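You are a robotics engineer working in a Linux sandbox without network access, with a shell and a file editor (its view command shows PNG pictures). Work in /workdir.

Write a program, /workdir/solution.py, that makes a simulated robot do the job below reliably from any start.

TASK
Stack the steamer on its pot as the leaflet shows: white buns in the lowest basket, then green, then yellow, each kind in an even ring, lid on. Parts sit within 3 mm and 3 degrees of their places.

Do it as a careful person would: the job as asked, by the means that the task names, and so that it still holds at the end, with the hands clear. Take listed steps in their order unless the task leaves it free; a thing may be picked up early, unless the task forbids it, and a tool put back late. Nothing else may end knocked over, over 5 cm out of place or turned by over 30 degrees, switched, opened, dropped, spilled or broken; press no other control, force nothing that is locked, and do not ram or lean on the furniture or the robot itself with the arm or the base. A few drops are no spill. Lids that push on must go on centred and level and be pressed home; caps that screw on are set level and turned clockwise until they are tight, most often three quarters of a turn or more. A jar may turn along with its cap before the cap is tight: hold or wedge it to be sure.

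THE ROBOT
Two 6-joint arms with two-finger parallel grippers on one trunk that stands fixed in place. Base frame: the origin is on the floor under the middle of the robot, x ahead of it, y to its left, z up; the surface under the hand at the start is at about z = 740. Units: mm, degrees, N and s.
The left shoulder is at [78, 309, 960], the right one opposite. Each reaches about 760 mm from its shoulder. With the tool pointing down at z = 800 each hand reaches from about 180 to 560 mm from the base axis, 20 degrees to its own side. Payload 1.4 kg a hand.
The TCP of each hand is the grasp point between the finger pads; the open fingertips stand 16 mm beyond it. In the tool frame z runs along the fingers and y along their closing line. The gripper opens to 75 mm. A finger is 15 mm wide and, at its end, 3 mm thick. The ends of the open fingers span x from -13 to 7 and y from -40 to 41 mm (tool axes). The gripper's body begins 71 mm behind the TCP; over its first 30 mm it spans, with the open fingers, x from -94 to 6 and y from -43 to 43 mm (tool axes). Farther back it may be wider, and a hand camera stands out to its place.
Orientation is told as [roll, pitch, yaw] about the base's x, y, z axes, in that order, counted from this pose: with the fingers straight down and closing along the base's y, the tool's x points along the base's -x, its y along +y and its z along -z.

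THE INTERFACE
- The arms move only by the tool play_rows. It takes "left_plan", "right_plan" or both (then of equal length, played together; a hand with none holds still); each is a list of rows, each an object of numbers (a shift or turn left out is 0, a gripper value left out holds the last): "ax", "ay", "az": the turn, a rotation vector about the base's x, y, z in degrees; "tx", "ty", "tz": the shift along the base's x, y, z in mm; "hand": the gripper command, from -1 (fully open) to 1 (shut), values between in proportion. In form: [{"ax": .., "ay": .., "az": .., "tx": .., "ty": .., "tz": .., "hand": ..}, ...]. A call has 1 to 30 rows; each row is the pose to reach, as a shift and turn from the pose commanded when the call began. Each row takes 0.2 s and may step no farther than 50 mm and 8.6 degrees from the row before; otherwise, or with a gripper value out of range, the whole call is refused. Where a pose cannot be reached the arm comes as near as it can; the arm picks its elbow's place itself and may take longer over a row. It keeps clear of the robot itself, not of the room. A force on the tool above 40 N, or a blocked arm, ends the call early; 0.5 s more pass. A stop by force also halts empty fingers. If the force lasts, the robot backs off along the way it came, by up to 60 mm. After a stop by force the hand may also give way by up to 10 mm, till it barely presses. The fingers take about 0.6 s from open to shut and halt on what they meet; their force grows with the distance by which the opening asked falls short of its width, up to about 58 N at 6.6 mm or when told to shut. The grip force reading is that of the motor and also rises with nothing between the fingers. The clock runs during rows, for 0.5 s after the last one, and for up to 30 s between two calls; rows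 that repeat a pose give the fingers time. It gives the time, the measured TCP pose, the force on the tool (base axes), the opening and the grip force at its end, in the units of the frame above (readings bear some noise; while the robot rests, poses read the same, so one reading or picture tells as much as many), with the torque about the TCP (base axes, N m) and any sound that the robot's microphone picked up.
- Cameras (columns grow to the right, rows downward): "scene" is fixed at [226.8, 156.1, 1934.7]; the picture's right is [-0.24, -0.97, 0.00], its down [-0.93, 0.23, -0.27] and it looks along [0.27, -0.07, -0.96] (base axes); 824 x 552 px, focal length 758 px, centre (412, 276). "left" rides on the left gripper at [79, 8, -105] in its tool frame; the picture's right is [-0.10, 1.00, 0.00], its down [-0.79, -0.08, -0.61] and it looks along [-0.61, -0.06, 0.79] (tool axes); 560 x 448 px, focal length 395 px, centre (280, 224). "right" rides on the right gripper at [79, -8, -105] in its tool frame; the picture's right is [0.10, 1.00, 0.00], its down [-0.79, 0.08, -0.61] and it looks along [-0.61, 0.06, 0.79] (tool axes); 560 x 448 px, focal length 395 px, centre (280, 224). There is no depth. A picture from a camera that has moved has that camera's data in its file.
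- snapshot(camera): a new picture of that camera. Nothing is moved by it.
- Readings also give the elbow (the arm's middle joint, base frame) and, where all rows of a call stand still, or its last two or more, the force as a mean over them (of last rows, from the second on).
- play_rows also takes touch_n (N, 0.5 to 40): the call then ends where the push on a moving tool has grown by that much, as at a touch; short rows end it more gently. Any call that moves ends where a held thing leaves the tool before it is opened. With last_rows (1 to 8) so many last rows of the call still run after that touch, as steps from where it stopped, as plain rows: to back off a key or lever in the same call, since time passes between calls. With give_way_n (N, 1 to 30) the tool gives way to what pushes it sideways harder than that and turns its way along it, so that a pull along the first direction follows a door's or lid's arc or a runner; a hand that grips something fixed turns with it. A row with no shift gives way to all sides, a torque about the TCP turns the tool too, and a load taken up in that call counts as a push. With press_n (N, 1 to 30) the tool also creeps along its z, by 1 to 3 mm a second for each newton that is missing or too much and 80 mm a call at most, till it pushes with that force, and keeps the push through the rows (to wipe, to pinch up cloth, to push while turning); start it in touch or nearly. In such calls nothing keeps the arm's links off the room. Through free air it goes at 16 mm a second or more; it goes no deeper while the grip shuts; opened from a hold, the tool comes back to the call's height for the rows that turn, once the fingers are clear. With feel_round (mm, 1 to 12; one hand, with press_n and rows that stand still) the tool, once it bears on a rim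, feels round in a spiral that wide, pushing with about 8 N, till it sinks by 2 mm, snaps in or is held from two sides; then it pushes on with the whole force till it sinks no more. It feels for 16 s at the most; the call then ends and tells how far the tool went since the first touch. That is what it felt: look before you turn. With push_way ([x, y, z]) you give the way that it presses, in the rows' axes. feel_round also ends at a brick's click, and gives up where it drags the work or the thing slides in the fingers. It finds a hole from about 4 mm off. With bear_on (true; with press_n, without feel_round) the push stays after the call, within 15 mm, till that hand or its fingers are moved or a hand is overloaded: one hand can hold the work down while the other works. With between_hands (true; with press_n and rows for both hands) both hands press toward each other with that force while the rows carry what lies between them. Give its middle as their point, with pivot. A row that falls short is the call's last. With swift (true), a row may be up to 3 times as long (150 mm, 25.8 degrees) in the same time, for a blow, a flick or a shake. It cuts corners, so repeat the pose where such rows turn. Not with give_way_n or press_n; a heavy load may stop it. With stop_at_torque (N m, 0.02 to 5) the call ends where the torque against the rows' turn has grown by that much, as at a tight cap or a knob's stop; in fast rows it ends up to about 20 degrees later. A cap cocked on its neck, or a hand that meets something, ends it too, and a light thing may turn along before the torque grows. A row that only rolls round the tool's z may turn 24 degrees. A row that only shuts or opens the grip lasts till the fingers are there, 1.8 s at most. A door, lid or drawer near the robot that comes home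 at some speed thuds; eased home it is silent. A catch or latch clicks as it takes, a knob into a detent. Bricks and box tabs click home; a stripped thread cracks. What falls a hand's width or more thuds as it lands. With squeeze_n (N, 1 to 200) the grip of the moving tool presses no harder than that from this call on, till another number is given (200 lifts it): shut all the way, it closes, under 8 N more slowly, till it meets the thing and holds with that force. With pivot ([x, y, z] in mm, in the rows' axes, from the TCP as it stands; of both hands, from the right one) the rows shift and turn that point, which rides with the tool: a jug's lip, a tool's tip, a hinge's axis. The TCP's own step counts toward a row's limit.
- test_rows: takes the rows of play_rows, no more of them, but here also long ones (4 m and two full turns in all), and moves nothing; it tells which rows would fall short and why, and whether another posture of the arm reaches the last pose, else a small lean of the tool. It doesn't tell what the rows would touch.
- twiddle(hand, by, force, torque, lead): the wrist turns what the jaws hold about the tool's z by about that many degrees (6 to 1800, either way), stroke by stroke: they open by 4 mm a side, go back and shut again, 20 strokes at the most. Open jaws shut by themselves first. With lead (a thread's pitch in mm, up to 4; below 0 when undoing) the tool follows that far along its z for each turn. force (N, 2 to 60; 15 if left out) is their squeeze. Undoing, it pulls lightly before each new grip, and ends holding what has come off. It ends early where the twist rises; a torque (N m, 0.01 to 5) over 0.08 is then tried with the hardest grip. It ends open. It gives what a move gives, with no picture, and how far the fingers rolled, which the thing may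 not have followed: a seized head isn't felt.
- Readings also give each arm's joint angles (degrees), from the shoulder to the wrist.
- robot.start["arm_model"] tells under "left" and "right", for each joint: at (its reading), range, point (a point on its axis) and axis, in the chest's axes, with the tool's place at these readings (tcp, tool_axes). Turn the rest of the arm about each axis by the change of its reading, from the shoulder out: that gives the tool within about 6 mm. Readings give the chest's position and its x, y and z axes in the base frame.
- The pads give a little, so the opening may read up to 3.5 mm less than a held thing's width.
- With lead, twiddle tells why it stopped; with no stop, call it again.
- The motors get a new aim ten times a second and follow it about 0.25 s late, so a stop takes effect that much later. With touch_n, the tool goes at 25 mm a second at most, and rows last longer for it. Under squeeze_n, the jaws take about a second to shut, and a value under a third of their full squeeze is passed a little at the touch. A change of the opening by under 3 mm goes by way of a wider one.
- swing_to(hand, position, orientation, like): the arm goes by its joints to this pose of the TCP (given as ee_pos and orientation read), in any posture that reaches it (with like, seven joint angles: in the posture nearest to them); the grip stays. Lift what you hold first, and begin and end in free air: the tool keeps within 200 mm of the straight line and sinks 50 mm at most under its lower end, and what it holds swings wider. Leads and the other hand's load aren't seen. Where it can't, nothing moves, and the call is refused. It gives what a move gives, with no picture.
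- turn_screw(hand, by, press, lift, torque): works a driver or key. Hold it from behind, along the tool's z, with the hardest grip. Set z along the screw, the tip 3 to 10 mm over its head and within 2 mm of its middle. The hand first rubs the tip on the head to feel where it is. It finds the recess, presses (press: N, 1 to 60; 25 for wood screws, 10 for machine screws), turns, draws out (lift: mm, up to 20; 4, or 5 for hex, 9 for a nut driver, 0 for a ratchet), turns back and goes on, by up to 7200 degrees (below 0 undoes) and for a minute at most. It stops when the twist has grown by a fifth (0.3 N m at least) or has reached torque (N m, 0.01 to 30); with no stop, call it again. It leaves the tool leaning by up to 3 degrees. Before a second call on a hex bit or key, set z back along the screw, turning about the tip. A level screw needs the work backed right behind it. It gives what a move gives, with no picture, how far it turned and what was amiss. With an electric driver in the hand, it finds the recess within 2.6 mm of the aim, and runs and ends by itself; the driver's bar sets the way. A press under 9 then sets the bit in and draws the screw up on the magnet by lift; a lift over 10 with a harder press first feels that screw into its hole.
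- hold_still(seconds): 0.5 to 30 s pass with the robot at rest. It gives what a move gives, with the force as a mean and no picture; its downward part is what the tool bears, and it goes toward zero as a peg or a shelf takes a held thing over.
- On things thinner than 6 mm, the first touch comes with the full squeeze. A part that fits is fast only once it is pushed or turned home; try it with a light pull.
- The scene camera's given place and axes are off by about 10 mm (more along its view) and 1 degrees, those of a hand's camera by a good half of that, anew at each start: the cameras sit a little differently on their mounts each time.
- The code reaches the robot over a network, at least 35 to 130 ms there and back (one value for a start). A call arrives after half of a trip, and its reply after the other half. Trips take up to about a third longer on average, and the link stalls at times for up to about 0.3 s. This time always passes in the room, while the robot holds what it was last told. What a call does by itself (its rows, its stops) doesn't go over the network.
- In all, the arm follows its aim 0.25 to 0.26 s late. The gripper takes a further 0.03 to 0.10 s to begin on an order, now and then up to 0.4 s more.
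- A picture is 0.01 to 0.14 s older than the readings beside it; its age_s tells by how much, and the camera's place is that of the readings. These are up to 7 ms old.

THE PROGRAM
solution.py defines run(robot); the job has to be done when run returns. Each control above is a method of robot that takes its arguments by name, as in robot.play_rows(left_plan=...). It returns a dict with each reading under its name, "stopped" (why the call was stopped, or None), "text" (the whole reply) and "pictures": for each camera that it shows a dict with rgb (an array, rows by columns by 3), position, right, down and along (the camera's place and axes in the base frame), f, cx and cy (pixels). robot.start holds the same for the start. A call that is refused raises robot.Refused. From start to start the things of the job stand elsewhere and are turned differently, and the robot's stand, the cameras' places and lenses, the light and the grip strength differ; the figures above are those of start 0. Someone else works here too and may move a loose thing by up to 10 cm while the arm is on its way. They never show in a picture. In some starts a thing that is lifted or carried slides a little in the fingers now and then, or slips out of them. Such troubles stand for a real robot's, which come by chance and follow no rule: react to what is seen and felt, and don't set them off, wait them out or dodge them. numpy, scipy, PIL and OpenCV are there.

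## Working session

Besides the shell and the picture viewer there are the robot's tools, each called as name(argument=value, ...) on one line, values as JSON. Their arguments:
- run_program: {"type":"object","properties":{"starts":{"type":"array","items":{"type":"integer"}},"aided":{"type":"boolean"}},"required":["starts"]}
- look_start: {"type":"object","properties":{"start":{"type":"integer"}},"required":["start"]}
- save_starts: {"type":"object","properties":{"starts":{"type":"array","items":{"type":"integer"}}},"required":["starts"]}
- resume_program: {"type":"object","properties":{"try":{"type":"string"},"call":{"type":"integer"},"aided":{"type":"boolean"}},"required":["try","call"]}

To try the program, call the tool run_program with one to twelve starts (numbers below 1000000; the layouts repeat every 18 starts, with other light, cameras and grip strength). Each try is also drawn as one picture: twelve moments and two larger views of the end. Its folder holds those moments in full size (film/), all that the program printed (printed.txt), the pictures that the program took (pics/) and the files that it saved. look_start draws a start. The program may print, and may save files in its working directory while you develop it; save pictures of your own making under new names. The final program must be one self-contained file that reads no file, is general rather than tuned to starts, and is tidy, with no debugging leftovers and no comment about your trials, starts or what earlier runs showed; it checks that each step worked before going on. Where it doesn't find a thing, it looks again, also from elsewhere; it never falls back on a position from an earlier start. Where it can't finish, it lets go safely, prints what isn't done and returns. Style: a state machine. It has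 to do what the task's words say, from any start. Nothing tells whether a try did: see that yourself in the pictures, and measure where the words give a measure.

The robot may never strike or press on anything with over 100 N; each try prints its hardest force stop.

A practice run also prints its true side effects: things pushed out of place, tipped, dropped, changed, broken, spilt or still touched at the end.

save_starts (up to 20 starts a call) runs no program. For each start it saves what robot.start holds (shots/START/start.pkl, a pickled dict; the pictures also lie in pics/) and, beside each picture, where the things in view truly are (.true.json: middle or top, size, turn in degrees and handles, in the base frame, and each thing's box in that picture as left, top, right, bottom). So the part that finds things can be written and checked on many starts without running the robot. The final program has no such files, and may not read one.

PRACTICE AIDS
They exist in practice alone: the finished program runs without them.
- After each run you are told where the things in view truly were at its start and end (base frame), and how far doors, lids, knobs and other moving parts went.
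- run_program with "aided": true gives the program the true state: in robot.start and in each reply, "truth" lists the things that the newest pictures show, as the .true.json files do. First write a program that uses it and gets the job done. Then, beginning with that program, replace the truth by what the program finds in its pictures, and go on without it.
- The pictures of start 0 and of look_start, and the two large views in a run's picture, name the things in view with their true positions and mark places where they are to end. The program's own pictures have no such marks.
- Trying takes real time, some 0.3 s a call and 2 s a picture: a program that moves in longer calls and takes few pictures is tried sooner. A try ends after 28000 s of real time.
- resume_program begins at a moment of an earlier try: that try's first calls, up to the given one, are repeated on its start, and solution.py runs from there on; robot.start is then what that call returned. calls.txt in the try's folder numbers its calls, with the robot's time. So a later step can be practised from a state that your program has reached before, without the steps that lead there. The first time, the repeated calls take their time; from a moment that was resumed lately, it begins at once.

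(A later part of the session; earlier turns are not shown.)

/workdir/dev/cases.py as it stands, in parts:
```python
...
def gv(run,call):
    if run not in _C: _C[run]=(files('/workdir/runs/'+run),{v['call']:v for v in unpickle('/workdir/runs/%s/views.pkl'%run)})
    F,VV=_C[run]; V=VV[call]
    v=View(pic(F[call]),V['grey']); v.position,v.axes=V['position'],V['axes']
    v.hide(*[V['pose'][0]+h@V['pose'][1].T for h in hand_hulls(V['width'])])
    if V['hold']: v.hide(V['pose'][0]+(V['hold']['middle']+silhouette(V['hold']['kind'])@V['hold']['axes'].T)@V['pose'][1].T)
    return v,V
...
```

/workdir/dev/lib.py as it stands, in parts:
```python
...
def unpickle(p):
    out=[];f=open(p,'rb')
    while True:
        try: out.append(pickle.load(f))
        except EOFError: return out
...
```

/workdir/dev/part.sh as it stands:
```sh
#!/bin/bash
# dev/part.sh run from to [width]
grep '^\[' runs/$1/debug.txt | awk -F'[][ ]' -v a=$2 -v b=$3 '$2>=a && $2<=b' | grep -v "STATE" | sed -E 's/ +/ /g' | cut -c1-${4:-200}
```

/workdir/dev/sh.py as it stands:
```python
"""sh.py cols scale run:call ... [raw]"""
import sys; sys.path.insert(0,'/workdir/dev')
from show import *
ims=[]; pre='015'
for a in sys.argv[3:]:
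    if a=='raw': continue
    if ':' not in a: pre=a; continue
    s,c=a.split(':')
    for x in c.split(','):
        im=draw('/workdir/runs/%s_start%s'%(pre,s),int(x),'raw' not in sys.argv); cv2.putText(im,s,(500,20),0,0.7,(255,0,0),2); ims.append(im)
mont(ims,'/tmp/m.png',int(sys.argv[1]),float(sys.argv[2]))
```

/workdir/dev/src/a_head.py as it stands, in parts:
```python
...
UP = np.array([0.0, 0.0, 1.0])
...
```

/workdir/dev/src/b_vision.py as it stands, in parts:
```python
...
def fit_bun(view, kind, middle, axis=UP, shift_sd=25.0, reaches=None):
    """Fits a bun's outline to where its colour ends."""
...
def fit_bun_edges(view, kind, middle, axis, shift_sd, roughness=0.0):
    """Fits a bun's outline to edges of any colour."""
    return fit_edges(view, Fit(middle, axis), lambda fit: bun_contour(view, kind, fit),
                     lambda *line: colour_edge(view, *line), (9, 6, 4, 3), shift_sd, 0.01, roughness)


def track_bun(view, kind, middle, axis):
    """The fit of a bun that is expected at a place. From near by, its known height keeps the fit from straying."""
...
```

View /tmp/m.png

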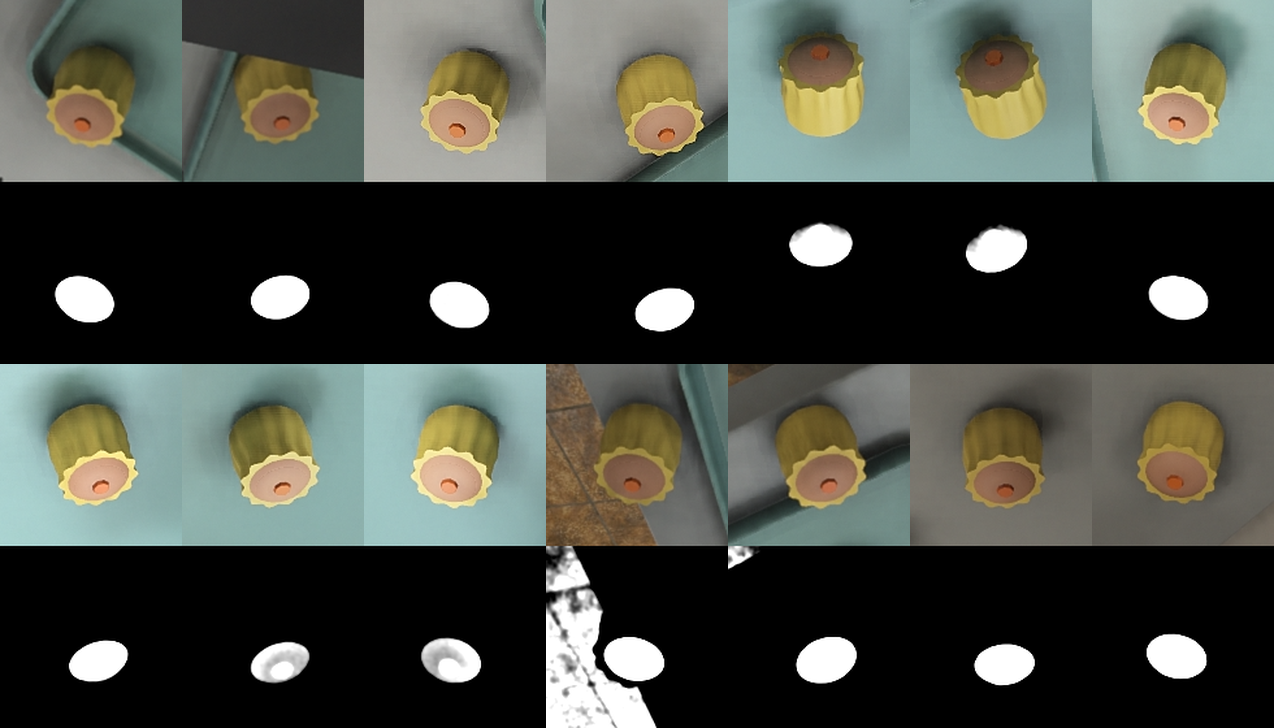

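```bash
cd /workdir && grep -n "CHOSEN.*\[7[45]" runs/015_start52/debug.txt | head -3; n=$(grep "CHOSEN.*\[7[45]" runs/015_start52/debug.txt | head -1 | tr -d '[' | cut -d' ' -f1); dev/part.sh 015_start52 $n $((n+22)) 220
```

```text
[23 52 23] look right [ 255. -377. 1000.] (-21 1 3) jump [-1. -0.4 0.2] [ 0.4 -0. -0.2] gwwwyygw
[23 52 24] thing basket [394.3 289.4 797.8] -0.4
[23 52 24] thing basket [395.9 456.1 797.9] 24.6
[23 52 24] thing basket [560.7 287.3 797.9] 49.6
[23 52 24] thing lid [562.2 453.5 768. ] -0.7
[23 52 24] thing pot [518.6 85.7 814.9] -1.2
[23 52 24] thing white [ 436.1 -131.1 757.5] 0.0
[23 52 24] thing white [ 442.4 -283.5 757. ] 0.0
[23 52 24] thing white [651.4 -96.8 753.1] 0.0
[23 52 24] thing green [333.9 82.8 753.1] 0.0
[23 52 24] thing green [563.4 -59.1 756.7] 0.0
[23 52 24] thing yellow [300.1 -84. 752.9] 0.0
[23 52 24] thing yellow [ 462.8 -195.6 756.6] 0.0
[23 52 24] thing white [ 507.8 -103.7 757.4] 0.0
[23 52 24] thing yellow [ 544.4 -216.4 756.7] 0.0
[23 52 24] thing green [ 385.1 -278.7 757. ] 0.0
[23 52 24] thing green [ 748.8 -201.2 753. ] 0.0
[23 52 24] thing yellow [ 644.8 -333.3 753. ] 0.0
[23 52 24] thing green [ 532.8 -455.5 753.3] 0.0
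[23 52 24] thing white [ 336.7 -360.7 753. ] 0.0
[23 52 24] trays [([476.0, -172.0, 746.0], 0), ([460.0, 352.0, 746.0], 0)]
[23 52 24] errors left [-1.0, 0.1, -0.6, -1.1, 0.5, 2.2, 0.0, -0.0, -0.0, -0.1, 0.0, 0.0, 0.1, 0.1, 0.3, 0.7, 0.3, -1.2, 4.8, 4.5, -0.5, 0.5, 0.1, -0.0] [ 82.6 4.5 -99.6] 0.9640423059463501
[23 52 24] errors right [-1.9, -1.1, 1.3, -3.7, -2.9, -2.2, 0.0, 0.0, 0.0, 0.0, 0.0, -0.0, 0.1, 0.2, 0.4, 0.6, -0.4, -0.9, -9.1, 4.4, 4.0, -0.1, -0.1, -0.1] [ 76. -5.1 -100. ] 1.0
[26 61 25] look left [447. 79. 934.] (-40 6 12) jump [ 0.6 -0.4 1.1] [-0.2 -0.1 -0.2] pywwgg
[28 64 26] look left [440. 70. 931.] (-10 12 12) jump [-0.2 -0.3 0.1] [-0.1 0.1 -0.1] pbwg
[30 68 28] look left [469. 117. 935.] (29 -8 -12) jump [-0.4 -1.5 0.2] [-0.1 0. -0.4] pbwgw
[30 68 28] CHOSEN left basket [395.5 288.9 797.7] tool (-24 20 -0) goal [519.2 84.9 862. ] -1.4989051382134182
[33 75 29] surprise pot [519.7 84.3 814.9] [ 5. -7.7 -4.3] 60 [ 0.015 -0.019 1. ]
[33 75 29] moved pot [519.7 84.3 814.9] [524.7 76.6 810.7]
[33 75 29] look left [417. 348. 840.] (-24 21 -0) jump [ 0.5 -2.1 1.6] [-0.7 -0.6 -0.2] blp
[33 75 29] truth ('p', [513.0, 90.0, 815.0, -90.0], [19.4, -21.4, -0.0], -1.6)
[34 77 29] slide [ -0.6 4.1 -27. ] [ 0.7 0.8 -0.2] err [ 0.3 1.7 -0. ] lag [-0.8 1.2 -2.5]
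[35 78 29] slide [ -0.5 -1.7 -15. ] [0.3 0. 0.3] err [ 0.8 1.7 -0.4] lag [-1.6 -0.5 -2.2]
[36 79 29] slide [-0.9 -1.8 -7.7] [-0.2 -0.2 0.1] err [-0.7 0.2 -0.1] lag [-0.9 -0.7 -2. ]
[36 79 29] before grip [416.9 352.6 790.4] (-24 20 -0) w 21.8 0.1 F [-0.5, 2.1, 1.0] lag [-0.9 -0.7 -2. ] [-0.7 0.2 -0.1]
[37 81 29] gripped [416. 352.7 789.3] (-24 20 -0) w 5.9 34.8 F [0.2, 1.0, 0.9] lag [-0. -0.8 -0.9] ('held', [396.0, 288.5, 797.8])
[38 82 29] slide [ 0.5 0.1 26.1] [ 0. -0. -0.] err [-2.2 -0.5 -5.7] lag [ 2.4 -0.2 4.7]
[39 82 30] hold basket [ -9.7 -66.8 -5.5] fit [-10. -66.2 -10.1] tilt [-0.1 1.6 0.1] 0.89 0.4
[39 82 30] hold yaw -4.6
[39 82 30] set-down yaw -1.5722095628194694 clear 20.1 tool (-20 20 2)
[39 82 30] peep [-57. -48. 30.] 0.5416666666666666
[41 86 35] hold basket [-10. -66.2 -10.1] fit [-10. -66.3 -9.8] tilt [-0. -0.1 0. ] 0.77 0.4
[41 86 35] hold yaw -0.1
[41 86 35] look left [491. 88. 906.] (-21 19 2) jump [0. 0. 0.] [0. 0. 0.] 
[41 86 35] set-down yaw -1.5722095628194694 clear 20.2 tool (-20 20 2)
[41 86 36] peep [-115. -96. 100.] 0.8333333333333334
[43 94 42] hold basket [-10. -66.3 -9.8] fit [-10.1 -66.4 -9.7] tilt [-0. -0. -0.] 0.76 0.4
[43 94 42] hold yaw -0.2
[43 94 43] surprise pot [532.4 68.6 815. ] [-14. 14. -0.4] 25 [-0.002 0.002 1. ]
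[43 94 43] moved pot [532.4 68.6 815. ] [518.4 82.6 814.5]
[43 94 43] look left [435. 40. 973.] (-20 19 2) jump [-0.1 0.2 0.3] [ 0.1 -0. -0. ] p
[43 94 43] truth ('p', [513.0, 90.0, 815.0, -90.0], [5.3, -7.1, -0.0], -1.6)
[43 94 43] set-down yaw -1.5690793960749392 clear 20.3 tool (-20 20 2)
[45 105 51] hold basket [-10.1 -66.4 -9.7] fit [-10. -66.4 -9.7] tilt [-0.1 -0. 0. ] 0.75 0.4
[45 105 51] hold yaw 0.5
[45 105 51] look left [534. 148. 879.] (-20 20 2) jump [0. 0. 0.] [0. 0. 0.] 
[46 114 51] slide [ 1.2 -1.9 -4.9] [ 5.3 -1.4 -0.7] err [-0.7 2.7 -3.6] lag [ 1.9 -3. 1.4]
[47 115 51] slide [ 0.6 -1.9 2.7] [ 0.3 -0.5 -0.1] err [-0.5 -0.4 -2.6] lag [ 2.2 -2. 3. ]
[48 115 51] slide [0.4 0.3 1.9] [ 0.2 -0.2 0.1] err [-0.1 -0.2 -2.3] lag [ 2.2 -1.8 4.7]
[49 116 51] slide [0.1 0.2 1.7] [ 0.1 -0.2 0.1] err [-0.6 -0.1 -2.1] lag [ 2.8 -1.8 6.2]
[49 116 51] above seat [534.4 146.2 872. ] (-23 19 8) w 5.9 34.6 F [-4.1, 2.2, -2.1] lag [ 2.8 -1.8 6.2] ('held', [517.0, 80.8, 875.2])
[50 117 51] slide [ 0.6 0. -6.9] [-0.6 0. 0.1] err [1.4 0.3 3.8] lag [ 1.4 -2.2 2.3]
[51 118 52] slide [-2.3 -4.5 -3.8] [-0. 0.4 -0.3] err [0.9 1.3 2.9] lag [ 0.6 -3.5 -0.5]
[52 119 52] slide [ -0.3 0.9 -10. ] [-3. 1. -0.1] err [ 1. -0.7 3.9] lag [-0.5 -2.9 -4.4]
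[53 120 52] slide [ -0.6 2.7 -12.6] [-3.3 1.1 0.2] err [ 0.8 -0.4 0.1] lag [-1.3 -2.5 -4.5]
[53 120 52] pressed [536. 146.5 849.6] (-21 20 2) w 5.9 35.2 F [-7.1, 1.9, 1.5] lag [-1.3 -2.5 -4.5] [ 0.6 -1.1 -1.4] ('held', [518.9, 81.8, 860.5])
[54 120 52] slide [-0.6 1.1 3.4] [-0. 0.1 -0. ] err [ 1. 0.1 -3.1] lag [-2.3 -2.6 -1.4]
[55 121 52] slide [-0.8 -0. 2.3] [ 0.1 0.1 -0.1] err [ 0.9 0.1 -3. ] lag [-3. -2.6 0.9]
[56 122 52] slide [-0.7 -0. 2.3] [-0. 0.1 -0.1] err [ 0.7 -0.4 -2.6] lag [-3.5 -2.2 2.7]
[57 123 52] slide [-0.5 0.3 2. ] [0.1 0.1 0. ] err [ 0.6 -0.3 -2.6] lag [-3.9 -1.9 4.7]
[58 124 52] slide [-0.5 0.3 2. ] [0.1 0.1 0. ] err [-0.1 -0. -1.9] lag [-3.7 -2. 6. ]
[58 124 52] seated [535.3 147.6 851.1] (-21 20 1) w 5.9 34.9 F [0.7, 0.5, -1.9] lag [-3.7 -2. 6. ] [-0.1 -0. -1.8] ('held', [518.2, 82.9, 862.1])
[59 126 52] released [536.1 149.5 850.7] (-20 20 2) w 22.0 0.2 F [-0.4, -0.7, 0.0] lag [-4.5 -3.9 6.4] ('held', [519.2, 84.7, 861.4])
[60 127 52] slide [-0.8 -1.8 12.4] [-0.3 0.1 -0.2] err [-4.8 -0.9 0.6] lag [ 0.4 -2.9 5.8]
[61 128 52] slide [ 4.8 1.2 13.5] [ 0.8 -1.1 0.4] err [-1. -1.9 -0.7] lag [ 1.3 -0.9 6.4]
[64 133 53] look left [500. 108. 948.] (69 -8 -12) jump [-0.7 -2.3 0.7] [-0.2 -0.1 -0.2] bb
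[64 133 53] truth ('b', [512.0, 89.0, 862.0, -90.0], [6.4, -5.7, -0.6], -1.5)
[64 133 53] CHECK basket True [ 1.4 3.6 -0.5] from pot [1.4 3.6] 0.1 [0. 0. 1.]
[64 133 53] TROUBLE the part does not sit true on the stack 
[65 135 53] slide [ 0. 0.1 15. ] [ 0. 0. -0.] err [ 0.8 -0.2 -0.2] lag [ 0.4 -0.6 1.6]
[65 135 53] CHOSEN left basket [518.4 83.3 861.4] tool (-36 20 0) goal [517. 79.7 862. ] -1.5688800703406764
[68 142 54] look left [475. 36. 898.] (-35 19 -0) jump [1. 2. 0.] [ 0.1 -0.1 0.1] bwggywyywg
[68 142 54] truth ('b', [512.0, 89.0, 862.0, -90.0], [6.5, -5.9, -0.2], -1.5)
[69 144 54] slide [ -1.3 -3.8 -20.4] [-0.2 -0.6 -0.6] err [-0. 0.2 2.8] lag [-0.2 -0.9 -0.6]
[70 145 54] slide [ -0.1 -0.5 -17.8] [0.1 0.2 0.1] err [-0. -0.9 3.6] lag [-0.2 -0. -4.2]
[71 145 54] slide [ -0.1 0.8 -11.6] [0.3 0.6 0.2] err [-0.8 -0.6 -1. ] lag [ 0.6 0.6 -3.2]
[72 146 54] slide [0.6 0.5 0.7] [-0.2 -0.1 0.1] err [ 0.1 -0.1 -0.7] lag [ 0.3 0.6 -2.7]
[72 146 54] before grip [474.1 32.5 853.8] (-36 20 0) w 21.6 0.1 F [7.5, -4.7, 1.1] lag [ 0.3 0.6 -2.7] [ 0.1 -0.1 -0.7]
[73 148 54] gripped [474.1 33.1 851.3] (-36 20 0) w 4.6 35.3 F [-0.2, 0.6, -0.5] lag [ 0.3 -0. -0.2] ('held', [518.6, 83.3, 861.8])
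[74 149 54] slide [ 0.1 0.4 26.1] [-0. -0. -0.] err [ -3.1 2.3 -10.6] lag [ 3.6 -2.2 10.4]
[75 149 54] hold basket [-9.5 66.8 -7.3] fit [-8.9 65.9 -8.6] tilt [ 0.1 -1.5 -0. ] 0.9 0.31
[75 149 54] hold yaw 0.6
[75 149 55] set-down yaw -1.6475481551861089 clear 21.2 tool (-36 20 -1)
[75 149 55] peep [16. 89. 30.] 0.5416666666666666
[77 152 55] hold basket [-8.9 65.9 -8.6] fit [-8.9 66. -8.6] tilt [ 0. 0. -0.] 0.91 0.32
[77 152 55] hold yaw -0.2
[77 152 55] look left [483. 115. 903.] (-37 19 -1) jump [-0.3 -0.5 0. ] [ 0. 0. -0.3] pwyywyw
[77 152 55] truth ('p', [513.0, 90.0, 815.0, -90.0], [5.9, -6.4, -0.0], -1.7)
[77 152 55] set-down yaw -1.7042295742871962 clear 21.2 tool (-36 20 -1)
[79 155 56] hold basket [-8.9 66. -8.6] fit [-8.8 66. -8.7] tilt [-0. -0. 0.] 0.94 0.32
[79 155 56] hold yaw 0.4
[79 155 56] look left [472. 34. 880.] (-36 19 -2) jump [0.7 0.4 0.6] [-0.1 -0.1 0.1] wyyywg
[80 157 56] slide [ 2.3 -0.5 -5. ] [-4.5 3.5 -0.5] err [-1.1 -0.5 -3.3] lag [ 3.5 -0.8 1.7]
[81 158 56] slide [0.8 0.4 2.5] [-0.3 0.1 -0.1] err [ 1.1 -0.4 -1. ] lag [ 2.1 -0.6 1.9]
[82 158 56] slide [-0.8 0.3 0.7] [-0. 0.1 0.1] err [ 0.6 -0.2 -0.1] lag [ 1.8 -0.5 1.7]
[82 158 56] above seat [475.4 33.6 875. ] (-35 19 -7) w 4.6 34.6 F [-7.8, 3.2, -2.6] lag [ 1.8 -0.5 1.7] ('held', [520.1, 83.5, 878.1])
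[83 159 56] slide [-0.6 0. -8.9] [-0.3 -0. 0.1] err [-0.7 0.4 0.5] lag [ 2.6 -0.9 1.2]
[84 160 56] slide [ 3.4 2.8 -0.6] [-0. -0.2 0.2] err [-1.7 -1.3 0.1] lag [4.2 0.4 1.1]
[85 161 56] slide [ 0.1 -0.7 -7.1] [ 2.7 -2.2 -0.3] err [-0.9 -0.8 2. ] lag [ 5.1 1.3 -1. ]
[86 162 56] slide [ -0.6 -1.1 -10.7] [ 3.1 -2.6 -0.1] err [1.7 1.4 1. ] lag [ 3.4 -0.2 -2. ]
[86 162 56] pressed [476. 34.6 851.5] (-37 20 -1) w 4.6 35.0 F [1.2, -1.1, 2.4] lag [ 3.4 -0.2 -2. ] [ 2.2 2. -0.5] ('held', [520.2, 84.1, 862.0])
[87 163 56] slide [-2.1 -2. 2.6] [-0.5 0.2 -0.1] err [ 1.7 1.5 -1.9] lag [ 1.8 -1.7 0. ]
[88 164 56] slide [-1.2 -1.1 1.5] [-0.1 0.4 -0. ] err [ 0.9 0.7 -2.4] lag [ 1.2 -2. 2. ]
[89 164 56] slide [-0.7 -0.5 1.8] [-0.1 0.3 0.1] err [ 0.5 1.9 -1.3] lag [ 1. -3.8 2.7]
[90 165 56] slide [-0.3 -1.4 1. ] [-0.3 0. -0. ] err [ 0.2 -0.1 -0.1] lag [ 0.9 -3.2 2.4]
[90 165 56] seated [474. 32.5 854. ] (-37 20 -1) w 4.6 34.7 F [-1.6, 1.1, -1.0] lag [ 0.9 -3.2 2.4] [0.3 0. 0.2] ('held', [518.3, 82.0, 864.1])
[91 166 56] released [475.2 31.9 854.2] (-37 20 -1) w 22.5 0.2 F [0.2, 0.6, -0.8] lag [-0.3 -2.6 2.2] ('held', [519.5, 81.4, 864.3])
[92 167 56] slide [-1.1 0.8 11.8] [0.3 0.3 0. ] err [-0.7 -0.3 -3.2] lag [ 0.5 -2.2 5.4]
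[93 168 56] slide [ 0.8 0.6 17.2] [-0.2 -0.3 0.1] err [-0.3 -0.3 -1.2] lag [ 0.8 -1.9 6.5]
[96 173 57] look left [500. 81. 951.] (-110 -1 12) jump [0.3 0.2 0.4] [-0. -0.1 0.1] byywwggwww
[96 173 57] truth ('b', [513.0, 89.0, 862.0, -90.0], [5.2, -7.0, -0.2], -2.1)
[96 173 57] CHECK basket True [-0.8 -1.4 -0.2] from pot [-0.8 -1.4] -0.2 [0. 0. 1.]
[100 184 59] look right [ 326. -326. 843.] (-50 19 -11) jump [-0.7 1.9 -2. ] [ 0.6 0.3 -0.3] wwg
[102 189 60] look right [ 309. -394. 841.] (20 20 12) jump [-0.5 -1.5 -0.9] [-0.2 0. 0.2] ywgwwgyy
[102 189 60] axis white upright 0.75 tipped 0.43 [ 0.69 -0.19 -0.69]
[103 198 65] CHOSEN left white [ 434. -132.9 757.5] tool (-168 -0 7) goal [488.6 106.3 831.7] None
[107 208 66] look left [ 432. -134. 809.] (-168 -0 7) jump [-0.4 -1.1 0.5] [-0. -0.1 -0.1] wyg
[108 210 66] slide [ 2. 1.9 -22.3] [0.1 0.2 0.3] err [ 1.3 -0.9 1.8] lag [-0.3 1.6 -4.1]
[109 211 66] slide [ -1.4 0.6 -13.8] [0.1 0.1 0.1] err [-1.6 -1.2 0.8] lag [ 1.2 2.8 -4.9]
[110 212 66] slide [ 1.4 1.1 -8.8] [0.1 0. 0.2] err [1.1 0.9 0. ] lag [ 0.1 1.9 -4.9]
[111 213 66] slide [-0.8 -0.7 -0. ] [ 0. -0. -0.] err [ 0.6 1.1 -2.5] lag [-0.1 1.1 -2.4]
[112 214 66] slide [-0.3 -0.8 1.9] [-0.2 -0.2 -0.1] err [ 0.3 0.7 -2. ] lag [-0.2 0.7 -1. ]
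[113 214 66] slide [-0.2 -0.5 1.5] [-0.2 -0.1 -0. ] err [-0.9 -0.3 -1.6] lag [0.8 1.1 0. ]
[114 215 66] slide [0.7 0.2 1.2] [-0.2 -0.1 0.1] err [ 0.8 1.7 -1.7] lag [-0.2 -0.6 1.4]
[115 216 66] slide [-0.6 -1.3 1.3] [ 0.2 0.1 -0.1] err [ 0.8 -0.8 2.1] lag [-0.9 0.5 -1.1]
[115 216 66] before grip [ 434.7 -132.3 768.7] (-168 0 7) w 49.9 0.1 F [-8.1, 9.9, 0.9] lag [-0.9 0.5 -1.1] [ 0.8 -0.8 2.1]
[116 218 66] gripped [ 433.2 -133.3 769.3] (-168 0 7) w 31.2 13.8 F [-1.5, 2.3, 1.7] lag [ 0.6 1.5 -1.7] ('held', [434.7, -135.2, 757.8])
[117 220 66] slide [ 0.2 0.8 40. ] [-0. 0. -0.] err [-1.4 3.5 -8.1] lag [ 2.2 -1.8 6.4]
[117 220 66] set-down yaw 120.0 clear 4.1 tool (-48 0 7)
[119 225 66] hold white [ 1.1 0.7 11.6] fit [ 0.9 0.7 11. ] 0.79 0.7
[119 225 67] look left [485. 100. 898.] (-49 0 7) jump [-1.1 -0.9 0.4] [-0.1 0.1 -0.2] bwgwy
[119 225 67] truth ('b', [513.0, 89.0, 862.0, -90.0], [5.5, -7.0, -0.3], -2.2)
[120 227 67] slide [ 2.2 3.8 -27.7] [ 0.2 -0.1 0.5] err [-0.1 2.3 -5.1] lag [1.3 0.9 3.3]
[121 228 67] slide [ 0.2 -2.5 -13.4] [ 0. -0.7 -0.3] err [0.7 2. 0.6] lag [ 0.7 -1. 2.8]
[122 229 67] slide [-0.7 -2.1 -8.5] [-0.1 0.3 -0.2] err [ 1.5 -0. 5.5] lag [-0.9 -1.1 -2.7]
[123 230 67] slide [-1.2 -0.1 -4.1] [ 0. 0.3 -0.1] err [0.3 0.4 1.2] lag [-0.9 -1.5 -2.5]
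[124 231 67] slide [-0.3 -0.3 -0.9] [-0.2 0.3 -0. ] err [0.2 0.3 1.1] lag [-1. -1.6 -3.2]
[125 232 67] slide [-0.1 -0.2 -0.8] [-0.1 0.2 0. ] err [0.4 0.5 1.1] lag [-1.3 -2. -4. ]
[126 233 67] slide [-0.3 -0.4 -0.8] [-0.1 0.2 0. ] err [0.2 0.5 1.1] lag [-1.4 -2.4 -4.8]
[127 234 67] slide [-0.1 -0.4 -0.8] [ 0. 0. -0.] err [ 0.1 -0. 1. ] lag [-1.4 -2.2 -5.5]
[128 235 67] slide [-0.1 0. -0.7] [0. 0. 0.] err [ 0.1 -0. 1. ] lag [-1.5 -2.2 -6.2]
[129 236 67] slide [-0.1 0. -0.7] [0. 0. 0.] err [ 0.3 -0.5 0.9] lag [-1.7 -1.8 -6.9]
[130 237 67] slide [-0.2 0.3 -0.7] [0. 0. 0.] err [ 0.4 -0.4 0.9] lag [-2. -1.6 -7.6]
[131 238 67] slide [-0.3 0.2 -0.7] [-0. 0.1 0. ] err [ 0.2 -0.2 1. ] lag [-2.2 -1.4 -8.3]
[131 238 67] set down [488. 104.1 844.9] (-48 0 7) w 31.2 13.3 F [3.1, -1.1, 3.1] lag [-2.2 -1.4 -8.3] [ 0.3 -0.3 1. ] ('held', [489.1, 106.1, 833.7])
[132 240 67] released [488.2 104.9 845.4] (-48 0 7) w 40.1 0.0 F [0.0, 0.6, -0.5] lag [-2.4 -2.2 -8.8] ('held', [489.3, 106.9, 834.2])
[133 241 67] slide [-0.2 -0.7 11.5] [-0.1 -0. 0. ] err [-0.6 -1.9 -7.1] lag [-1.8 -0.3 -1.8]
[134 242 67] slide [ 0.7 2.5 47.9] [ 0.3 -0.6 -0. ] err [-4.2 1.3 -7.4] lag [ 2.5 -1.4 5.4]
[137 246 68] surprise basket [518.5 82. 861.7] [-1.3 -2.7 0.1] 27 [ 0.003 -0.004 1. ]
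[137 246 68] moved basket [518.5 82. 861.7] [517.1 79.4 861.8]
[137 246 69] look left [498. 85. 950.] (-89 -1 12) jump [ 0.8 1.5 -0.2] [ 0.1 -0.2 0.2] bwyywyyw
[137 246 69] truth ('b', [513.0, 89.0, 862.0, -90.0], [5.3, -7.8, -0.4], -2.3) ('w', [484.0, 113.0, 832.0, 80.0], [6.1, -6.5, -0.1])
[137 246 69] CHECK white [[1.5, 0.9, 0.3]]
[137 246 71] CHOSEN left white [490.1 106.5 831.9] tool (-42 10 0) goal [488.6 105.6 831.6] None
[140 255 71] look left [487. 106. 890.] (-42 9 0) jump [-0.8 -0.9 -0.3] [ 0. 0.1 -0.2] bwyygw
[140 255 71] truth ('b', [513.0, 89.0, 862.0, -90.0], [5.4, -7.4, -0.5], -2.3) ('w', [484.0, 113.0, 832.0, 80.0], [6.2, -6.2, 0.1])
[141 257 71] slide [ 2.2 1.8 -24.6] [-0.5 -0.2 0.4] err [0.7 0.9 1.7] lag [ 0.2 -0.3 -0.1]
[142 258 72] slide [ -0.8 -1.1 -20.2] [ 0.3 0.3 -0.2] err [1. 0.4 3.8] lag [-0.8 -0.8 -3.9]
[143 259 72] slide [ -1.1 -0.6 -11.8] [ 0.2 0.2 -0.2] err [-0.6 -0.1 -0.8] lag [-0.1 -0.6 -3. ]
[143 259 72] before grip [488.2 107.9 838.6] (-42 10 -0) w 42.5 0.0 F [-7.4, 3.7, -0.8] lag [-0.1 -0.6 -3. ] [-0.6 -0.1 -0.8]
[144 260 72] gripped [488.3 107.4 837.7] (-42 10 -0) w 32.3 13.6 F [1.5, -0.4, 1.3] lag [-0.2 -0.1 -2.1] ('held', [489.7, 106.1, 832.1])
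[145 262 72] slide [ 0.2 0.6 53.1] [-0. -0. -0.] err [-2.4 1.4 -7.8] lag [ 2.2 -1.4 5.6]
[145 262 72] set-down yaw 123.0 clear 3.5 tool (-39 10 -0)
[147 263 72] hold white [-0.8 -0. 5.8] fit [ 0.8 -0. 4.6] 0.89 0.66
[147 263 72] look left [487. 107. 888.] (-39 10 -0) jump [0.5 0.5 0.1] [ 0. -0. 0.2] bwyy
[147 263 72] truth ('b', [513.0, 89.0, 862.0, -90.0], [5.3, -7.5, -0.6], -2.3)
[148 265 72] slide [ 0.3 -0.7 -23.3] [-0.1 -0.4 -0. ] err [1. 0.3 2.5] lag [-0.5 0.1 -0.3]
[149 266 72] slide [ -1.1 -0.6 -21. ] [ 0.1 0.3 -0. ] err [ 0.8 -0.2 3.3] lag [-1.3 0.2 -3.5]
[150 267 72] slide [ -0.9 0.1 -11.2] [ 0.3 0.7 -0. ] err [-0.9 0.5 -0.3] lag [-0.3 -0.2 -3.3]
[151 268 72] slide [ 0.7 -0.3 0.2] [-0.1 -0.3 -0. ] err [-0.9 0.6 -0.3] lag [ 0.4 -0.6 -3.1]
[152 269 72] slide [ 0.7 -0.4 0.2] [-0.1 -0.3 -0. ] err [-0.9 0.3 -0.3] lag [ 1. -0.7 -2.9]
[153 270 72] slide [ 0.7 -0.2 0.2] [-0.1 -0.2 -0. ] err [-0.8 0.3 -0.2] lag [ 1.6 -0.9 -2.8]
[154 271 72] slide [ 0.6 -0.2 0.1] [-0.1 -0.2 -0. ] err [-0.6 0.1 -0.3] lag [ 2. -0.9 -2.6]
[154 271 72] set down [486.5 106.4 837.9] (-39 10 -0) w 32.3 12.5 F [-2.4, 1.4, -0.2] lag [ 2. -0.9 -2.6] [-0.6 0.1 -0.3] ('held', [487.5, 105.5, 832.1])
[155 272 72] released [487.7 106.2 837.7] (-39 10 -0) w 40.2 0.1 F [-2.4, 1.3, 0.0] lag [ 0.7 -0.7 -2.4] ('held', [488.8, 105.3, 831.9])
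[156 273 72] slide [-1.2 0.3 12.2] [ 0. 0.2 -0. ] err [-0.4 0.3 -7.8] lag [ 1.2 -0.9 5.4]
[157 275 72] slide [ 0.6 0.3 48.9] [-0.1 -0.1 -0. ] err [-0.8 -0.1 -0.7] lag [ 1.9 -0.7 6.1]
[160 279 74] look left [494. 77. 950.] (-110 -8 11) jump [0.7 0.9 0.5] [-0. -0.1 0.2] bywgwgww
[160 279 74] truth ('b', [513.0, 89.0, 862.0, -90.0], [5.0, -7.4, -0.6], -2.3) ('w', [482.0, 112.0, 832.0, 82.0], [5.9, -6.6, -0.6])
[160 279 74] CHECK white [[-0.4, -0.5, 0.0]]
[160 279 76] CHOSEN left white [ 437.6 -285.1 757.3] tool (-54 53 -7) goal [486.6 61. 831.4] None
[163 289 76] look left [ 436. -277. 817.] (-54 54 -7) jump [1.5 0.2 1.1] [-0.1 -0.3 0.2] wggy
[164 291 76] slide [ -2.6 -1.5 -27.7] [ 0.4 0.6 -0. ] err [ 0.7 2. -6.3] lag [-2.6 -3.1 -0.6]
[165 292 76] slide [-0.7 -2.1 -5.7] [-0.5 -0.3 -0.1] err [-0.4 -1.3 2.3] lag [-2.2 -1.8 -3. ]
[166 293 76] slide [ 0.2 1.2 -10.4] [-0.1 -0.1 -0. ] err [-0.5 -1.4 0.7] lag [-1.8 -0.3 -3.7]
[167 294 76] slide [ 0.3 1.1 -0.5] [ 0.2 0.1 -0. ] err [-0.8 -1.2 -0.8] lag [-1.1 0.6 -2.7]
[168 294 76] slide [0.6 0.9 0.6] [0.2 0.1 0.1] err [-0.1 -0. -1.9] lag [-1.2 0.3 -1. ]
[169 295 77] slide [0.1 0. 1.4] [0.1 0. 0.1] err [-0.3 0.2 -2.3] lag [-0.9 0.2 0.8]
[170 296 77] slide [ 0.3 -0.1 1.7] [ 0.1 0.1 -0. ] err [ 0.4 -0. 1.8] lag [-1.3 0.2 -1.6]
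[171 297 77] slide [-0.3 -0. -1.4] [-0.2 -0.2 -0.1] err [-1.2 0.6 -2.8] lag [ 0. -0.4 1.7]
[171 297 77] before grip [ 432.5 -277.1 766.7] (-54 53 -7) w 50.9 0.0 F [3.8, -4.8, -1.6] lag [ 0. -0.4 1.7] [-1.2 0.6 -2.8]
[172 299 77] gripped [ 433.5 -276.8 766.8] (-54 53 -7) w 31.5 12.3 F [-1.9, 1.6, 0.3] lag [-1. -0.7 1.6] ('held', [437.2, -285.4, 757.3])
[173 300 77] slide [ 0.4 0.7 40.1] [-0. -0. -0.] err [-1.2 1.3 -8.1] lag [ 0.4 -1.9 9.6]
[173 300 77] set-down yaw 318.0 clear 2.1 tool (-96 53 -7)
[175 306 77] hold white [ 2.1 -0.4 13.2] fit [ 3.4 -0.5 13.1] 0.86 0.79
[175 306 78] look left [490. 72. 896.] (-96 52 -7) jump [ 0.9 1.5 -1.7] [0.1 0. 0.2] b
[175 306 78] truth ('b', [513.0, 89.0, 862.0, -90.0], [4.9, -7.5, -0.4], -2.3)
[176 308 78] slide [ -0.4 -2.3 -26.9] [-0.3 0.2 -0.1] err [ 0.3 0.7 -1.6] lag [-0.6 -1.9 -2.2]
[177 308 78] slide [ -0.3 -0.8 -16.9] [-0.3 0.2 -0.3] err [ 0.4 -0.7 0.1] lag [-1.1 -1.3 -2.3]
[178 310 78] slide [-0.4 0.6 -8.1] [ 0.3 -0.1 0.2] err [-0.5 -0.5 0.7] lag [-0.6 -0.8 -3. ]
[179 310 78] slide [ 0.3 0.4 -0.5] [ 0.1 -0.2 -0. ] err [-0.6 -0.6 -1.5] lag [-0.2 -0.3 -1.3]
[180 312 78] slide [0.4 0.5 1.1] [ 0.2 -0.2 -0. ] err [-0.6 -0.5 -1.4] lag [ 0.2 0.1 -0.3]
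[181 313 78] slide [0.4 0.4 1.1] [ 0.2 -0.2 -0. ] err [-0.6 -0.6 -1.4] lag [0.7 0.6 0.8]
[182 314 78] slide [0.4 0.5 1.1] [ 0.2 -0.1 -0. ] err [-0.8 -0.3 -1.4] lag [1.3 0.7 1.8]
[183 315 78] slide [0.6 0.2 1.1] [ 0.1 -0.1 -0.1] err [1.1 0.5 2.5] lag [ 0. 0.1 -1. ]
[184 316 78] slide [-0.8 -0.4 -1.9] [-0.3 0.2 0.1] err [2.2 0.2 2.3] lag [-1.9 -0.1 -2.7]
[185 317 78] slide [-1.7 -0.2 -1.7] [-0.2 0.4 0.1] err [-0.9 1.2 -1.1] lag [-0.4 -1.2 -1. ]
[186 318 78] slide [ 0.7 -0.9 0.8] [-0.1 -0.1 0. ] err [-0.7 0.9 -1. ] lag [ 0.1 -1.8 -0.3]
[187 319 78] slide [ 0.6 -0.7 0.8] [-0.1 -0. 0.1] err [ 0.4 -0.1 0.4] lag [-0.5 -1.5 -1. ]
[187 319 78] set down [490. 69.5 843.4] (-96 53 -7) w 31.3 12.2 F [-2.6, 0.4, 0.5] lag [-0.5 -1.5 -1. ] [ 0.5 -0.1 0.4] ('held', [487.0, 60.8, 833.0])
[188 320 78] released [490.6 68.9 843.9] (-96 53 -7) w 40.3 0.1 F [-2.1, -0.5, 0.2] lag [-1.1 -0.9 -1.6] ('held', [487.6, 60.2, 833.6])
[189 321 78] slide [-0.6 0.7 11.4] [ 0.2 -0.1 -0. ] err [-1.4 0.4 -6.2] lag [ 0.3 -1.2 4.6]
[190 322 78] slide [ 1.4 -0. 47.2] [-0.1 -0.7 -0.1] err [-0. -0.9 -1.5] lag [ 0.3 -0.3 6.1]
[193 327 79] look left [491. 81. 951.] (-120 -8 12) jump [0.6 0.8 0.9] [-0. -0.1 0.2] bywgwgww
[193 327 79] truth ('b', [513.0, 89.0, 862.0, -90.0], [5.0, -7.3, -0.5], -2.3) ('w', [482.0, 112.0, 832.0, 82.0], [6.1, -6.6, -0.5]) ('w', [482.0, 67.0, 832.0, -132.0], [4.3, -7.0, -0.4])
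[193 327 79] CHECK white [[-0.2, -0.6, -0.1], [-0.3, -1.1, 0.1]]
[193 327 81] CHOSEN left white [ 505.4 -106.4 757.6] tool (-48 45 0) goal [531.5 118.3 831.5] None
[196 337 83] look left [ 504. -100. 808.] (-49 45 1) jump [ 0.6 0.4 -0.1] [ 0. -0.1 0.1] wwgggyyy
[197 339 83] slide [ -3.2 -1.5 -25.4] [-0.3 0.5 -0.1] err [-2.8 1.9 -4.2] lag [-0.1 -2.7 -1.3]
[198 340 83] slide [ 2.9 -2. -7.9] [-0.4 -0.5 -0. ] err [-1.3 -1.9 0.6] lag [ 1.1 -0.8 -2. ]
[199 341 83] slide [ 1.2 1.8 -8.7] [ 0.4 -0.1 0.3] err [ 1.2 -1.1 0.5] lag [-0.2 0.3 -2.4]
[200 342 83] slide [-1. 0.8 -0.4] [ 0.3 0. -0. ] err [-0.1 -2.2 -0.5] lag [ 0.2 2.3 -1.9]
[201 343 83] slide [0. 1.7 0.3] [0.1 0.1 0.1] err [ 0.9 1.5 -1.6] lag [-0.7 0.3 -0.4]
[202 344 83] slide [-0.7 -1.1 1.2] [-0. -0. -0.1] err [-1.2 0.9 -2.9] lag [ 0.7 -0.3 2.1]
[203 344 83] slide [ 0.9 -0.7 2.2] [-0.1 -0.1 -0.1] err [-1.1 0.8 -2.5] lag [ 1.5 -0.8 3.9]
[204 345 83] slide [ 0.8 -0.6 1.9] [-0.1 -0.1 -0. ] err [-1. 0.8 -2.4] lag [ 2.2 -1.4 5.7]
[204 345 83] before grip [ 499.6 -100.2 760.4] (-48 45 0) w 49.5 0.0 F [-0.1, 1.2, -0.7] lag [ 2.2 -1.4 5.7] [-1. 0.8 -2.4]
[205 347 83] gripped [ 501. -101.2 762.4] (-48 45 0) w 32.2 12.3 F [1.8, -2.3, -0.6] lag [ 0.8 -0.4 3.7] ('held', [505.7, -106.4, 757.5])
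[206 348 83] slide [ 0.3 0.5 40.2] [-0. -0. -0.] err [-1.7 1.6 -5.8] lag [ 2.6 -1.9 9.6]
[206 348 83] set-down yaw 96.0 clear 4.8 tool (48 45 0)
[208 354 83] hold white [-1.5 0. 8.4] fit [0. 0.2 7.4] 0.78 0.66
[208 354 84] look left [525. 110. 889.] (47 44 0) jump [-0.8 -1.7 -0.9] [-0.3 0.1 -0.1] b
[208 354 84] truth ('b', [513.0, 89.0, 862.0, -90.0], [5.0, -7.1, -0.3], -2.2)
[209 356 84] slide [ 2.3 3.6 -24.3] [ 0.6 -0.3 0.5] err [ 0.7 -1.3 1. ] lag [ 0.3 2.7 -1.3]
[210 357 84] slide [ -0.8 1. -19.6] [ 0.4 0.2 -0.1] err [-0.4 1.1 0.6] lag [ 0.8 1.6 -2. ]
[211 358 84] slide [ 0.4 -1.2 -8.7] [-0.4 0. -0.3] err [0.3 0. 1.1] lag [ 0.4 1.5 -3.1]
[212 359 84] slide [-0.2 -0. -0.8] [-0.1 0. -0.1] err [ 0.8 0.4 -1.5] lag [-0.3 1.2 -1.3]
[213 360 84] slide [-0.6 -0.3 1.1] [-0. 0.2 -0. ] err [ 0.6 0.4 -1.2] lag [-0.7 0.9 -0.5]
[214 361 84] slide [-0.5 -0.3 0.9] [-0.1 0.1 -0. ] err [-0.3 0.4 -1.1] lag [-0.3 0.6 0.3]
[215 362 84] slide [ 0.2 -0.3 0.8] [-0.1 0. 0. ] err [-0.4 0.7 -1.1] lag [0. 0. 1.1]
[216 363 84] slide [ 0.3 -0.5 0.8] [-0.1 -0. -0. ] err [-0.6 0.4 0.6] lag [ 0.5 -0.2 0.3]
[217 364 84] slide [ 0.4 -0.3 -0.4] [-0.1 -0.2 0. ] err [-0.5 0.1 0.7] lag [ 0.9 -0.1 -0.3]
[217 364 84] set down [526.6 113.4 838.7] (48 45 1) w 32.2 12.2 F [0.9, -0.5, 0.1] lag [ 0.9 -0.1 -0.3] [-0.5 0.1 0.7] ('held', [531.1, 118.6, 833.4])
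[218 365 84] released [526.6 113.3 838.7] (48 45 1) w 40.5 0.0 F [0.3, -1.6, 0.5] lag [ 0.9 -0. -0.3] ('held', [531.1, 118.5, 833.4])
[219 366 84] slide [ 0. 0.2 12. ] [-0. -0. 0.] err [-1. 0.3 -6.6] lag [ 1.9 -0.2 6.4]
[220 368 84] slide [ 1.1 0.3 47.7] [-0.2 -0.5 0. ] err [-0.5 -0.5 1.9] lag [2.3 0.2 4.5]
```

```bash
cd /workdir && n=$(grep -E "CHOSEN.*\[ *7[45]" runs/015_start52/debug.txt | head -1 | tr -d '[' | cut -d' ' -f1); echo $n; [ -n "$n" ] && dev/part.sh 015_start52 $n $((n+16)) 170 | head -24
```

```text
473
[473 805 155] CHOSEN right green [ 748.7 -205. 752.6] tool (0 55 0) goal [340. 16. 753.] None
[476 812 156] look right [ 734. -209. 795.] (0 54 -1) jump [-0.7 -2.1 -0.4] [-0.1 0.2 -0.1] g
[477 813 156] slide [ 6.4 4.6 -13.8] [ 0.5 -1.5 0.1] err [ 8.3 0.2 13.7] lag [-2.5 2. -7.8]
[478 814 156] slide [ -8.4 -0.4 -25.7] [-0.4 2. 0.1] err [-1.6 0.9 -6.7] lag [-0.8 1.1 -1.1]
[479 815 156] slide [ 1.7 -0.8 -1.3] [ 0. -0.3 0.2] err [ 1.3 -1.3 2. ] lag [-2.1 2.3 -3.1]
[480 816 156] slide [-1. 0.9 -1.5] [ 0.1 0.1 -0. ] err [-1.7 0.5 -2.9] lag [-0. 1.6 0.3]
[481 817 156] slide [ 1.3 -0.4 2.2] [ 0.1 -0.2 -0.1] err [-0.8 1.3 -0.3] lag [ 0.4 0.4 -0.1]
[482 818 156] slide [ 0.6 -1. 0.2] [-0.1 -0. 0. ] err [-0.3 -0.3 -1.3] lag [0.4 1. 1.1]
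[483 819 156] slide [0.2 0.2 1. ] [-0.1 -0.1 0. ] err [-0.2 -0.2 -0.5] lag [0.5 1.2 1.3]
[483 819 156] before grip [ 740. -205.4 761.1] (-0 55 0) w 50.2 0.0 F [-0.7, 0.1, 0.4] lag [0.5 1.2 1.3] [-0.2 -0.2 -0.5]
[484 822 156] gripped [ 739.1 -205.1 759.6] (0 55 -0) w 0.1 10.7 F [-0.6, 0.3, -0.1] lag [1.4 1. 2.8] ('held', [748.7, -205.1, 752.6])
[485 823 156] slide [ 0.1 -0.4 40. ] [-0. 0. 0.] err [-0.7 0.6 -5.4] lag [2.1 0.4 8.2]
[485 823 156] TROUBLE the part is not in the hand 
[486 824 156] slide [ 0. -0.2 15. ] [-0. 0. -0.] err [ 0.2 -0. -2. ] lag [ 2. 0.4 10.1]
```

```bash
cd /workdir/dev && cat > t38.py <<'E'
from cases import *
v,V=gv('015_start52',476); t=[t for t in V['things'] if t[0]=='green' and t[1][0]>700][0]; print(t[1], v.position, V['angles'].round(1))
for f in (fit_bun(v,'green',t[1]),track_bun(v,'green',t[1],UP),fit_bun_edges(v,'green',t[1],UP,(8,8,3),0.65)): print((f.origin-t[1]).round(1),f.support,f.seen,np.sqrt(np.diag(np.linalg.inv(f.information[:3,:3]))).round(2))
C=unpickle('/workdir/runs/015_start52/calls.pkl')
for c in range(476,490):
    o=C[c][2]
    if 'right_gripper_width' in o: print(c,o['right_ee_pos'],o['right_joint angles'][3],o['right_gripper_width'],o['right_wrist_force'],[(x['centre'],x.get('tilt')) for x in o.get('truth',[]) if x['centre'][0]>700 and 'bun' in x['name']])
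E
python3 t38.py | cut -c1-200; cd ..; grep -E "look" runs/015_start52/debug.txt | awk -F'[][ ]' '$2>=476 && $2<=500' | cut -c1-120 | head -5;  python3 dev/sh.py 2 1.0 52:476
```

```text
[ 748.65437893 -204.98466803  752.58827577] [ 608.68436238 -212.25635028  793.78442527] [11.1 78.9 19.5 30.1  9.8  7.8]
[ 3.   2.3 -0.2] 0.9285714285714286 1.0 [0.79 0.14 0.29]
[ 3.   2.3 -0.2] 0.9285714285714286 1.0 [0.79 0.14 0.29]
[ 2.7  2.2 -0.2] 0.875 1.0 [0.85 0.13 0.31]
477 [754.7, -185.1, 791.3] 26.5 50.2 [-5.9, -2.0, 2.4] [([751.0, -192.0, 754.0], 0)]
478 [744.6, -184.6, 758.9] 30.5 50.2 [12.2, 2.0, -4.4] [([751.0, -192.0, 754.0], 0)]
479 [747.6, -186.6, 759.6] 28.2 50.2 [-10.2, -1.0, 3.0] [([751.0, -192.0, 754.0], 0)]
480 [744.5, -184.9, 754.7] 29.9 50.2 [-14.7, -3.0, 4.2] [([751.0, -192.0, 754.0], 0)]
481 [745.4, -184.1, 757.3] 29.9 50.2 [-2.0, -1.1, -0.8] [([751.0, -192.0, 754.0], 0)]
482 [746.0, -185.7, 756.3] 29.2 50.2 [-11.1, -3.0, 2.8] [([751.0, -192.0, 754.0], 0)]
483 [746.1, -185.6, 757.1] 29.2 50.2 [-0.7, 0.1, 0.4] [([751.0, -192.0, 754.0], 0)]
484 [745.2, -185.4, 755.6] 29.8 0.1 [-0.6, 0.3, -0.1] [([770.0, -193.0, 754.0], 0)]
485 [744.6, -185.2, 790.2] 30.2 0.1 [4.0, 0.7, -2.6] [([770.0, -193.0, 754.0], 0)]
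486 [744.7, -185.4, 803.3] 28.7 0.1 [1.1, -0.2, -1.3] [([770.0, -193.0, 754.0], 0)]
487 [239.9, -429.7, 1000.0] 99.4 0.1 [0.3, 0.4, -0.1] [([770.0, -193.0, 754.0], 0)]
488 [239.9, -429.8, 1000.0] 99.5 0.1 [1.2, -0.5, 0.3] [([770.0, -193.0, 754.0], 0)]
489 [239.9, -429.8, 1000.0] 99.5 0.1 [0.8, 0.0, -0.6] [([770.0, -193.0, 754.0], 0)]
[476 812 156]  look right [ 734. -209.  795.] (0 54 -1) jump [-0.7 -2.1 -0.4] [-0.1  0.2 -0.1] g
[490 835 159]  look left [ 488.  119. 1017.] (80 -15 -12) jump [1.1 1.4 0.4] [ 0.1 -0.2  0.3] bbggg
[494 847 159]  look right [ 601. -230.  920.] (10 27 0) jump [-0.1 -0.  -0.3] [-0.   0.1 -0. ] g
[497 850 160]  look right [ 634. -231.  882.] (10 33 0) jump [0.3 0.7 0.1] [ 0. -0. -0.] g
[500 864 169]  look right [ 527. -455.  799.] (-18 10 0) jump [-1.1  1.3 -0.2] [0.3 0.1 0.1] gy
```

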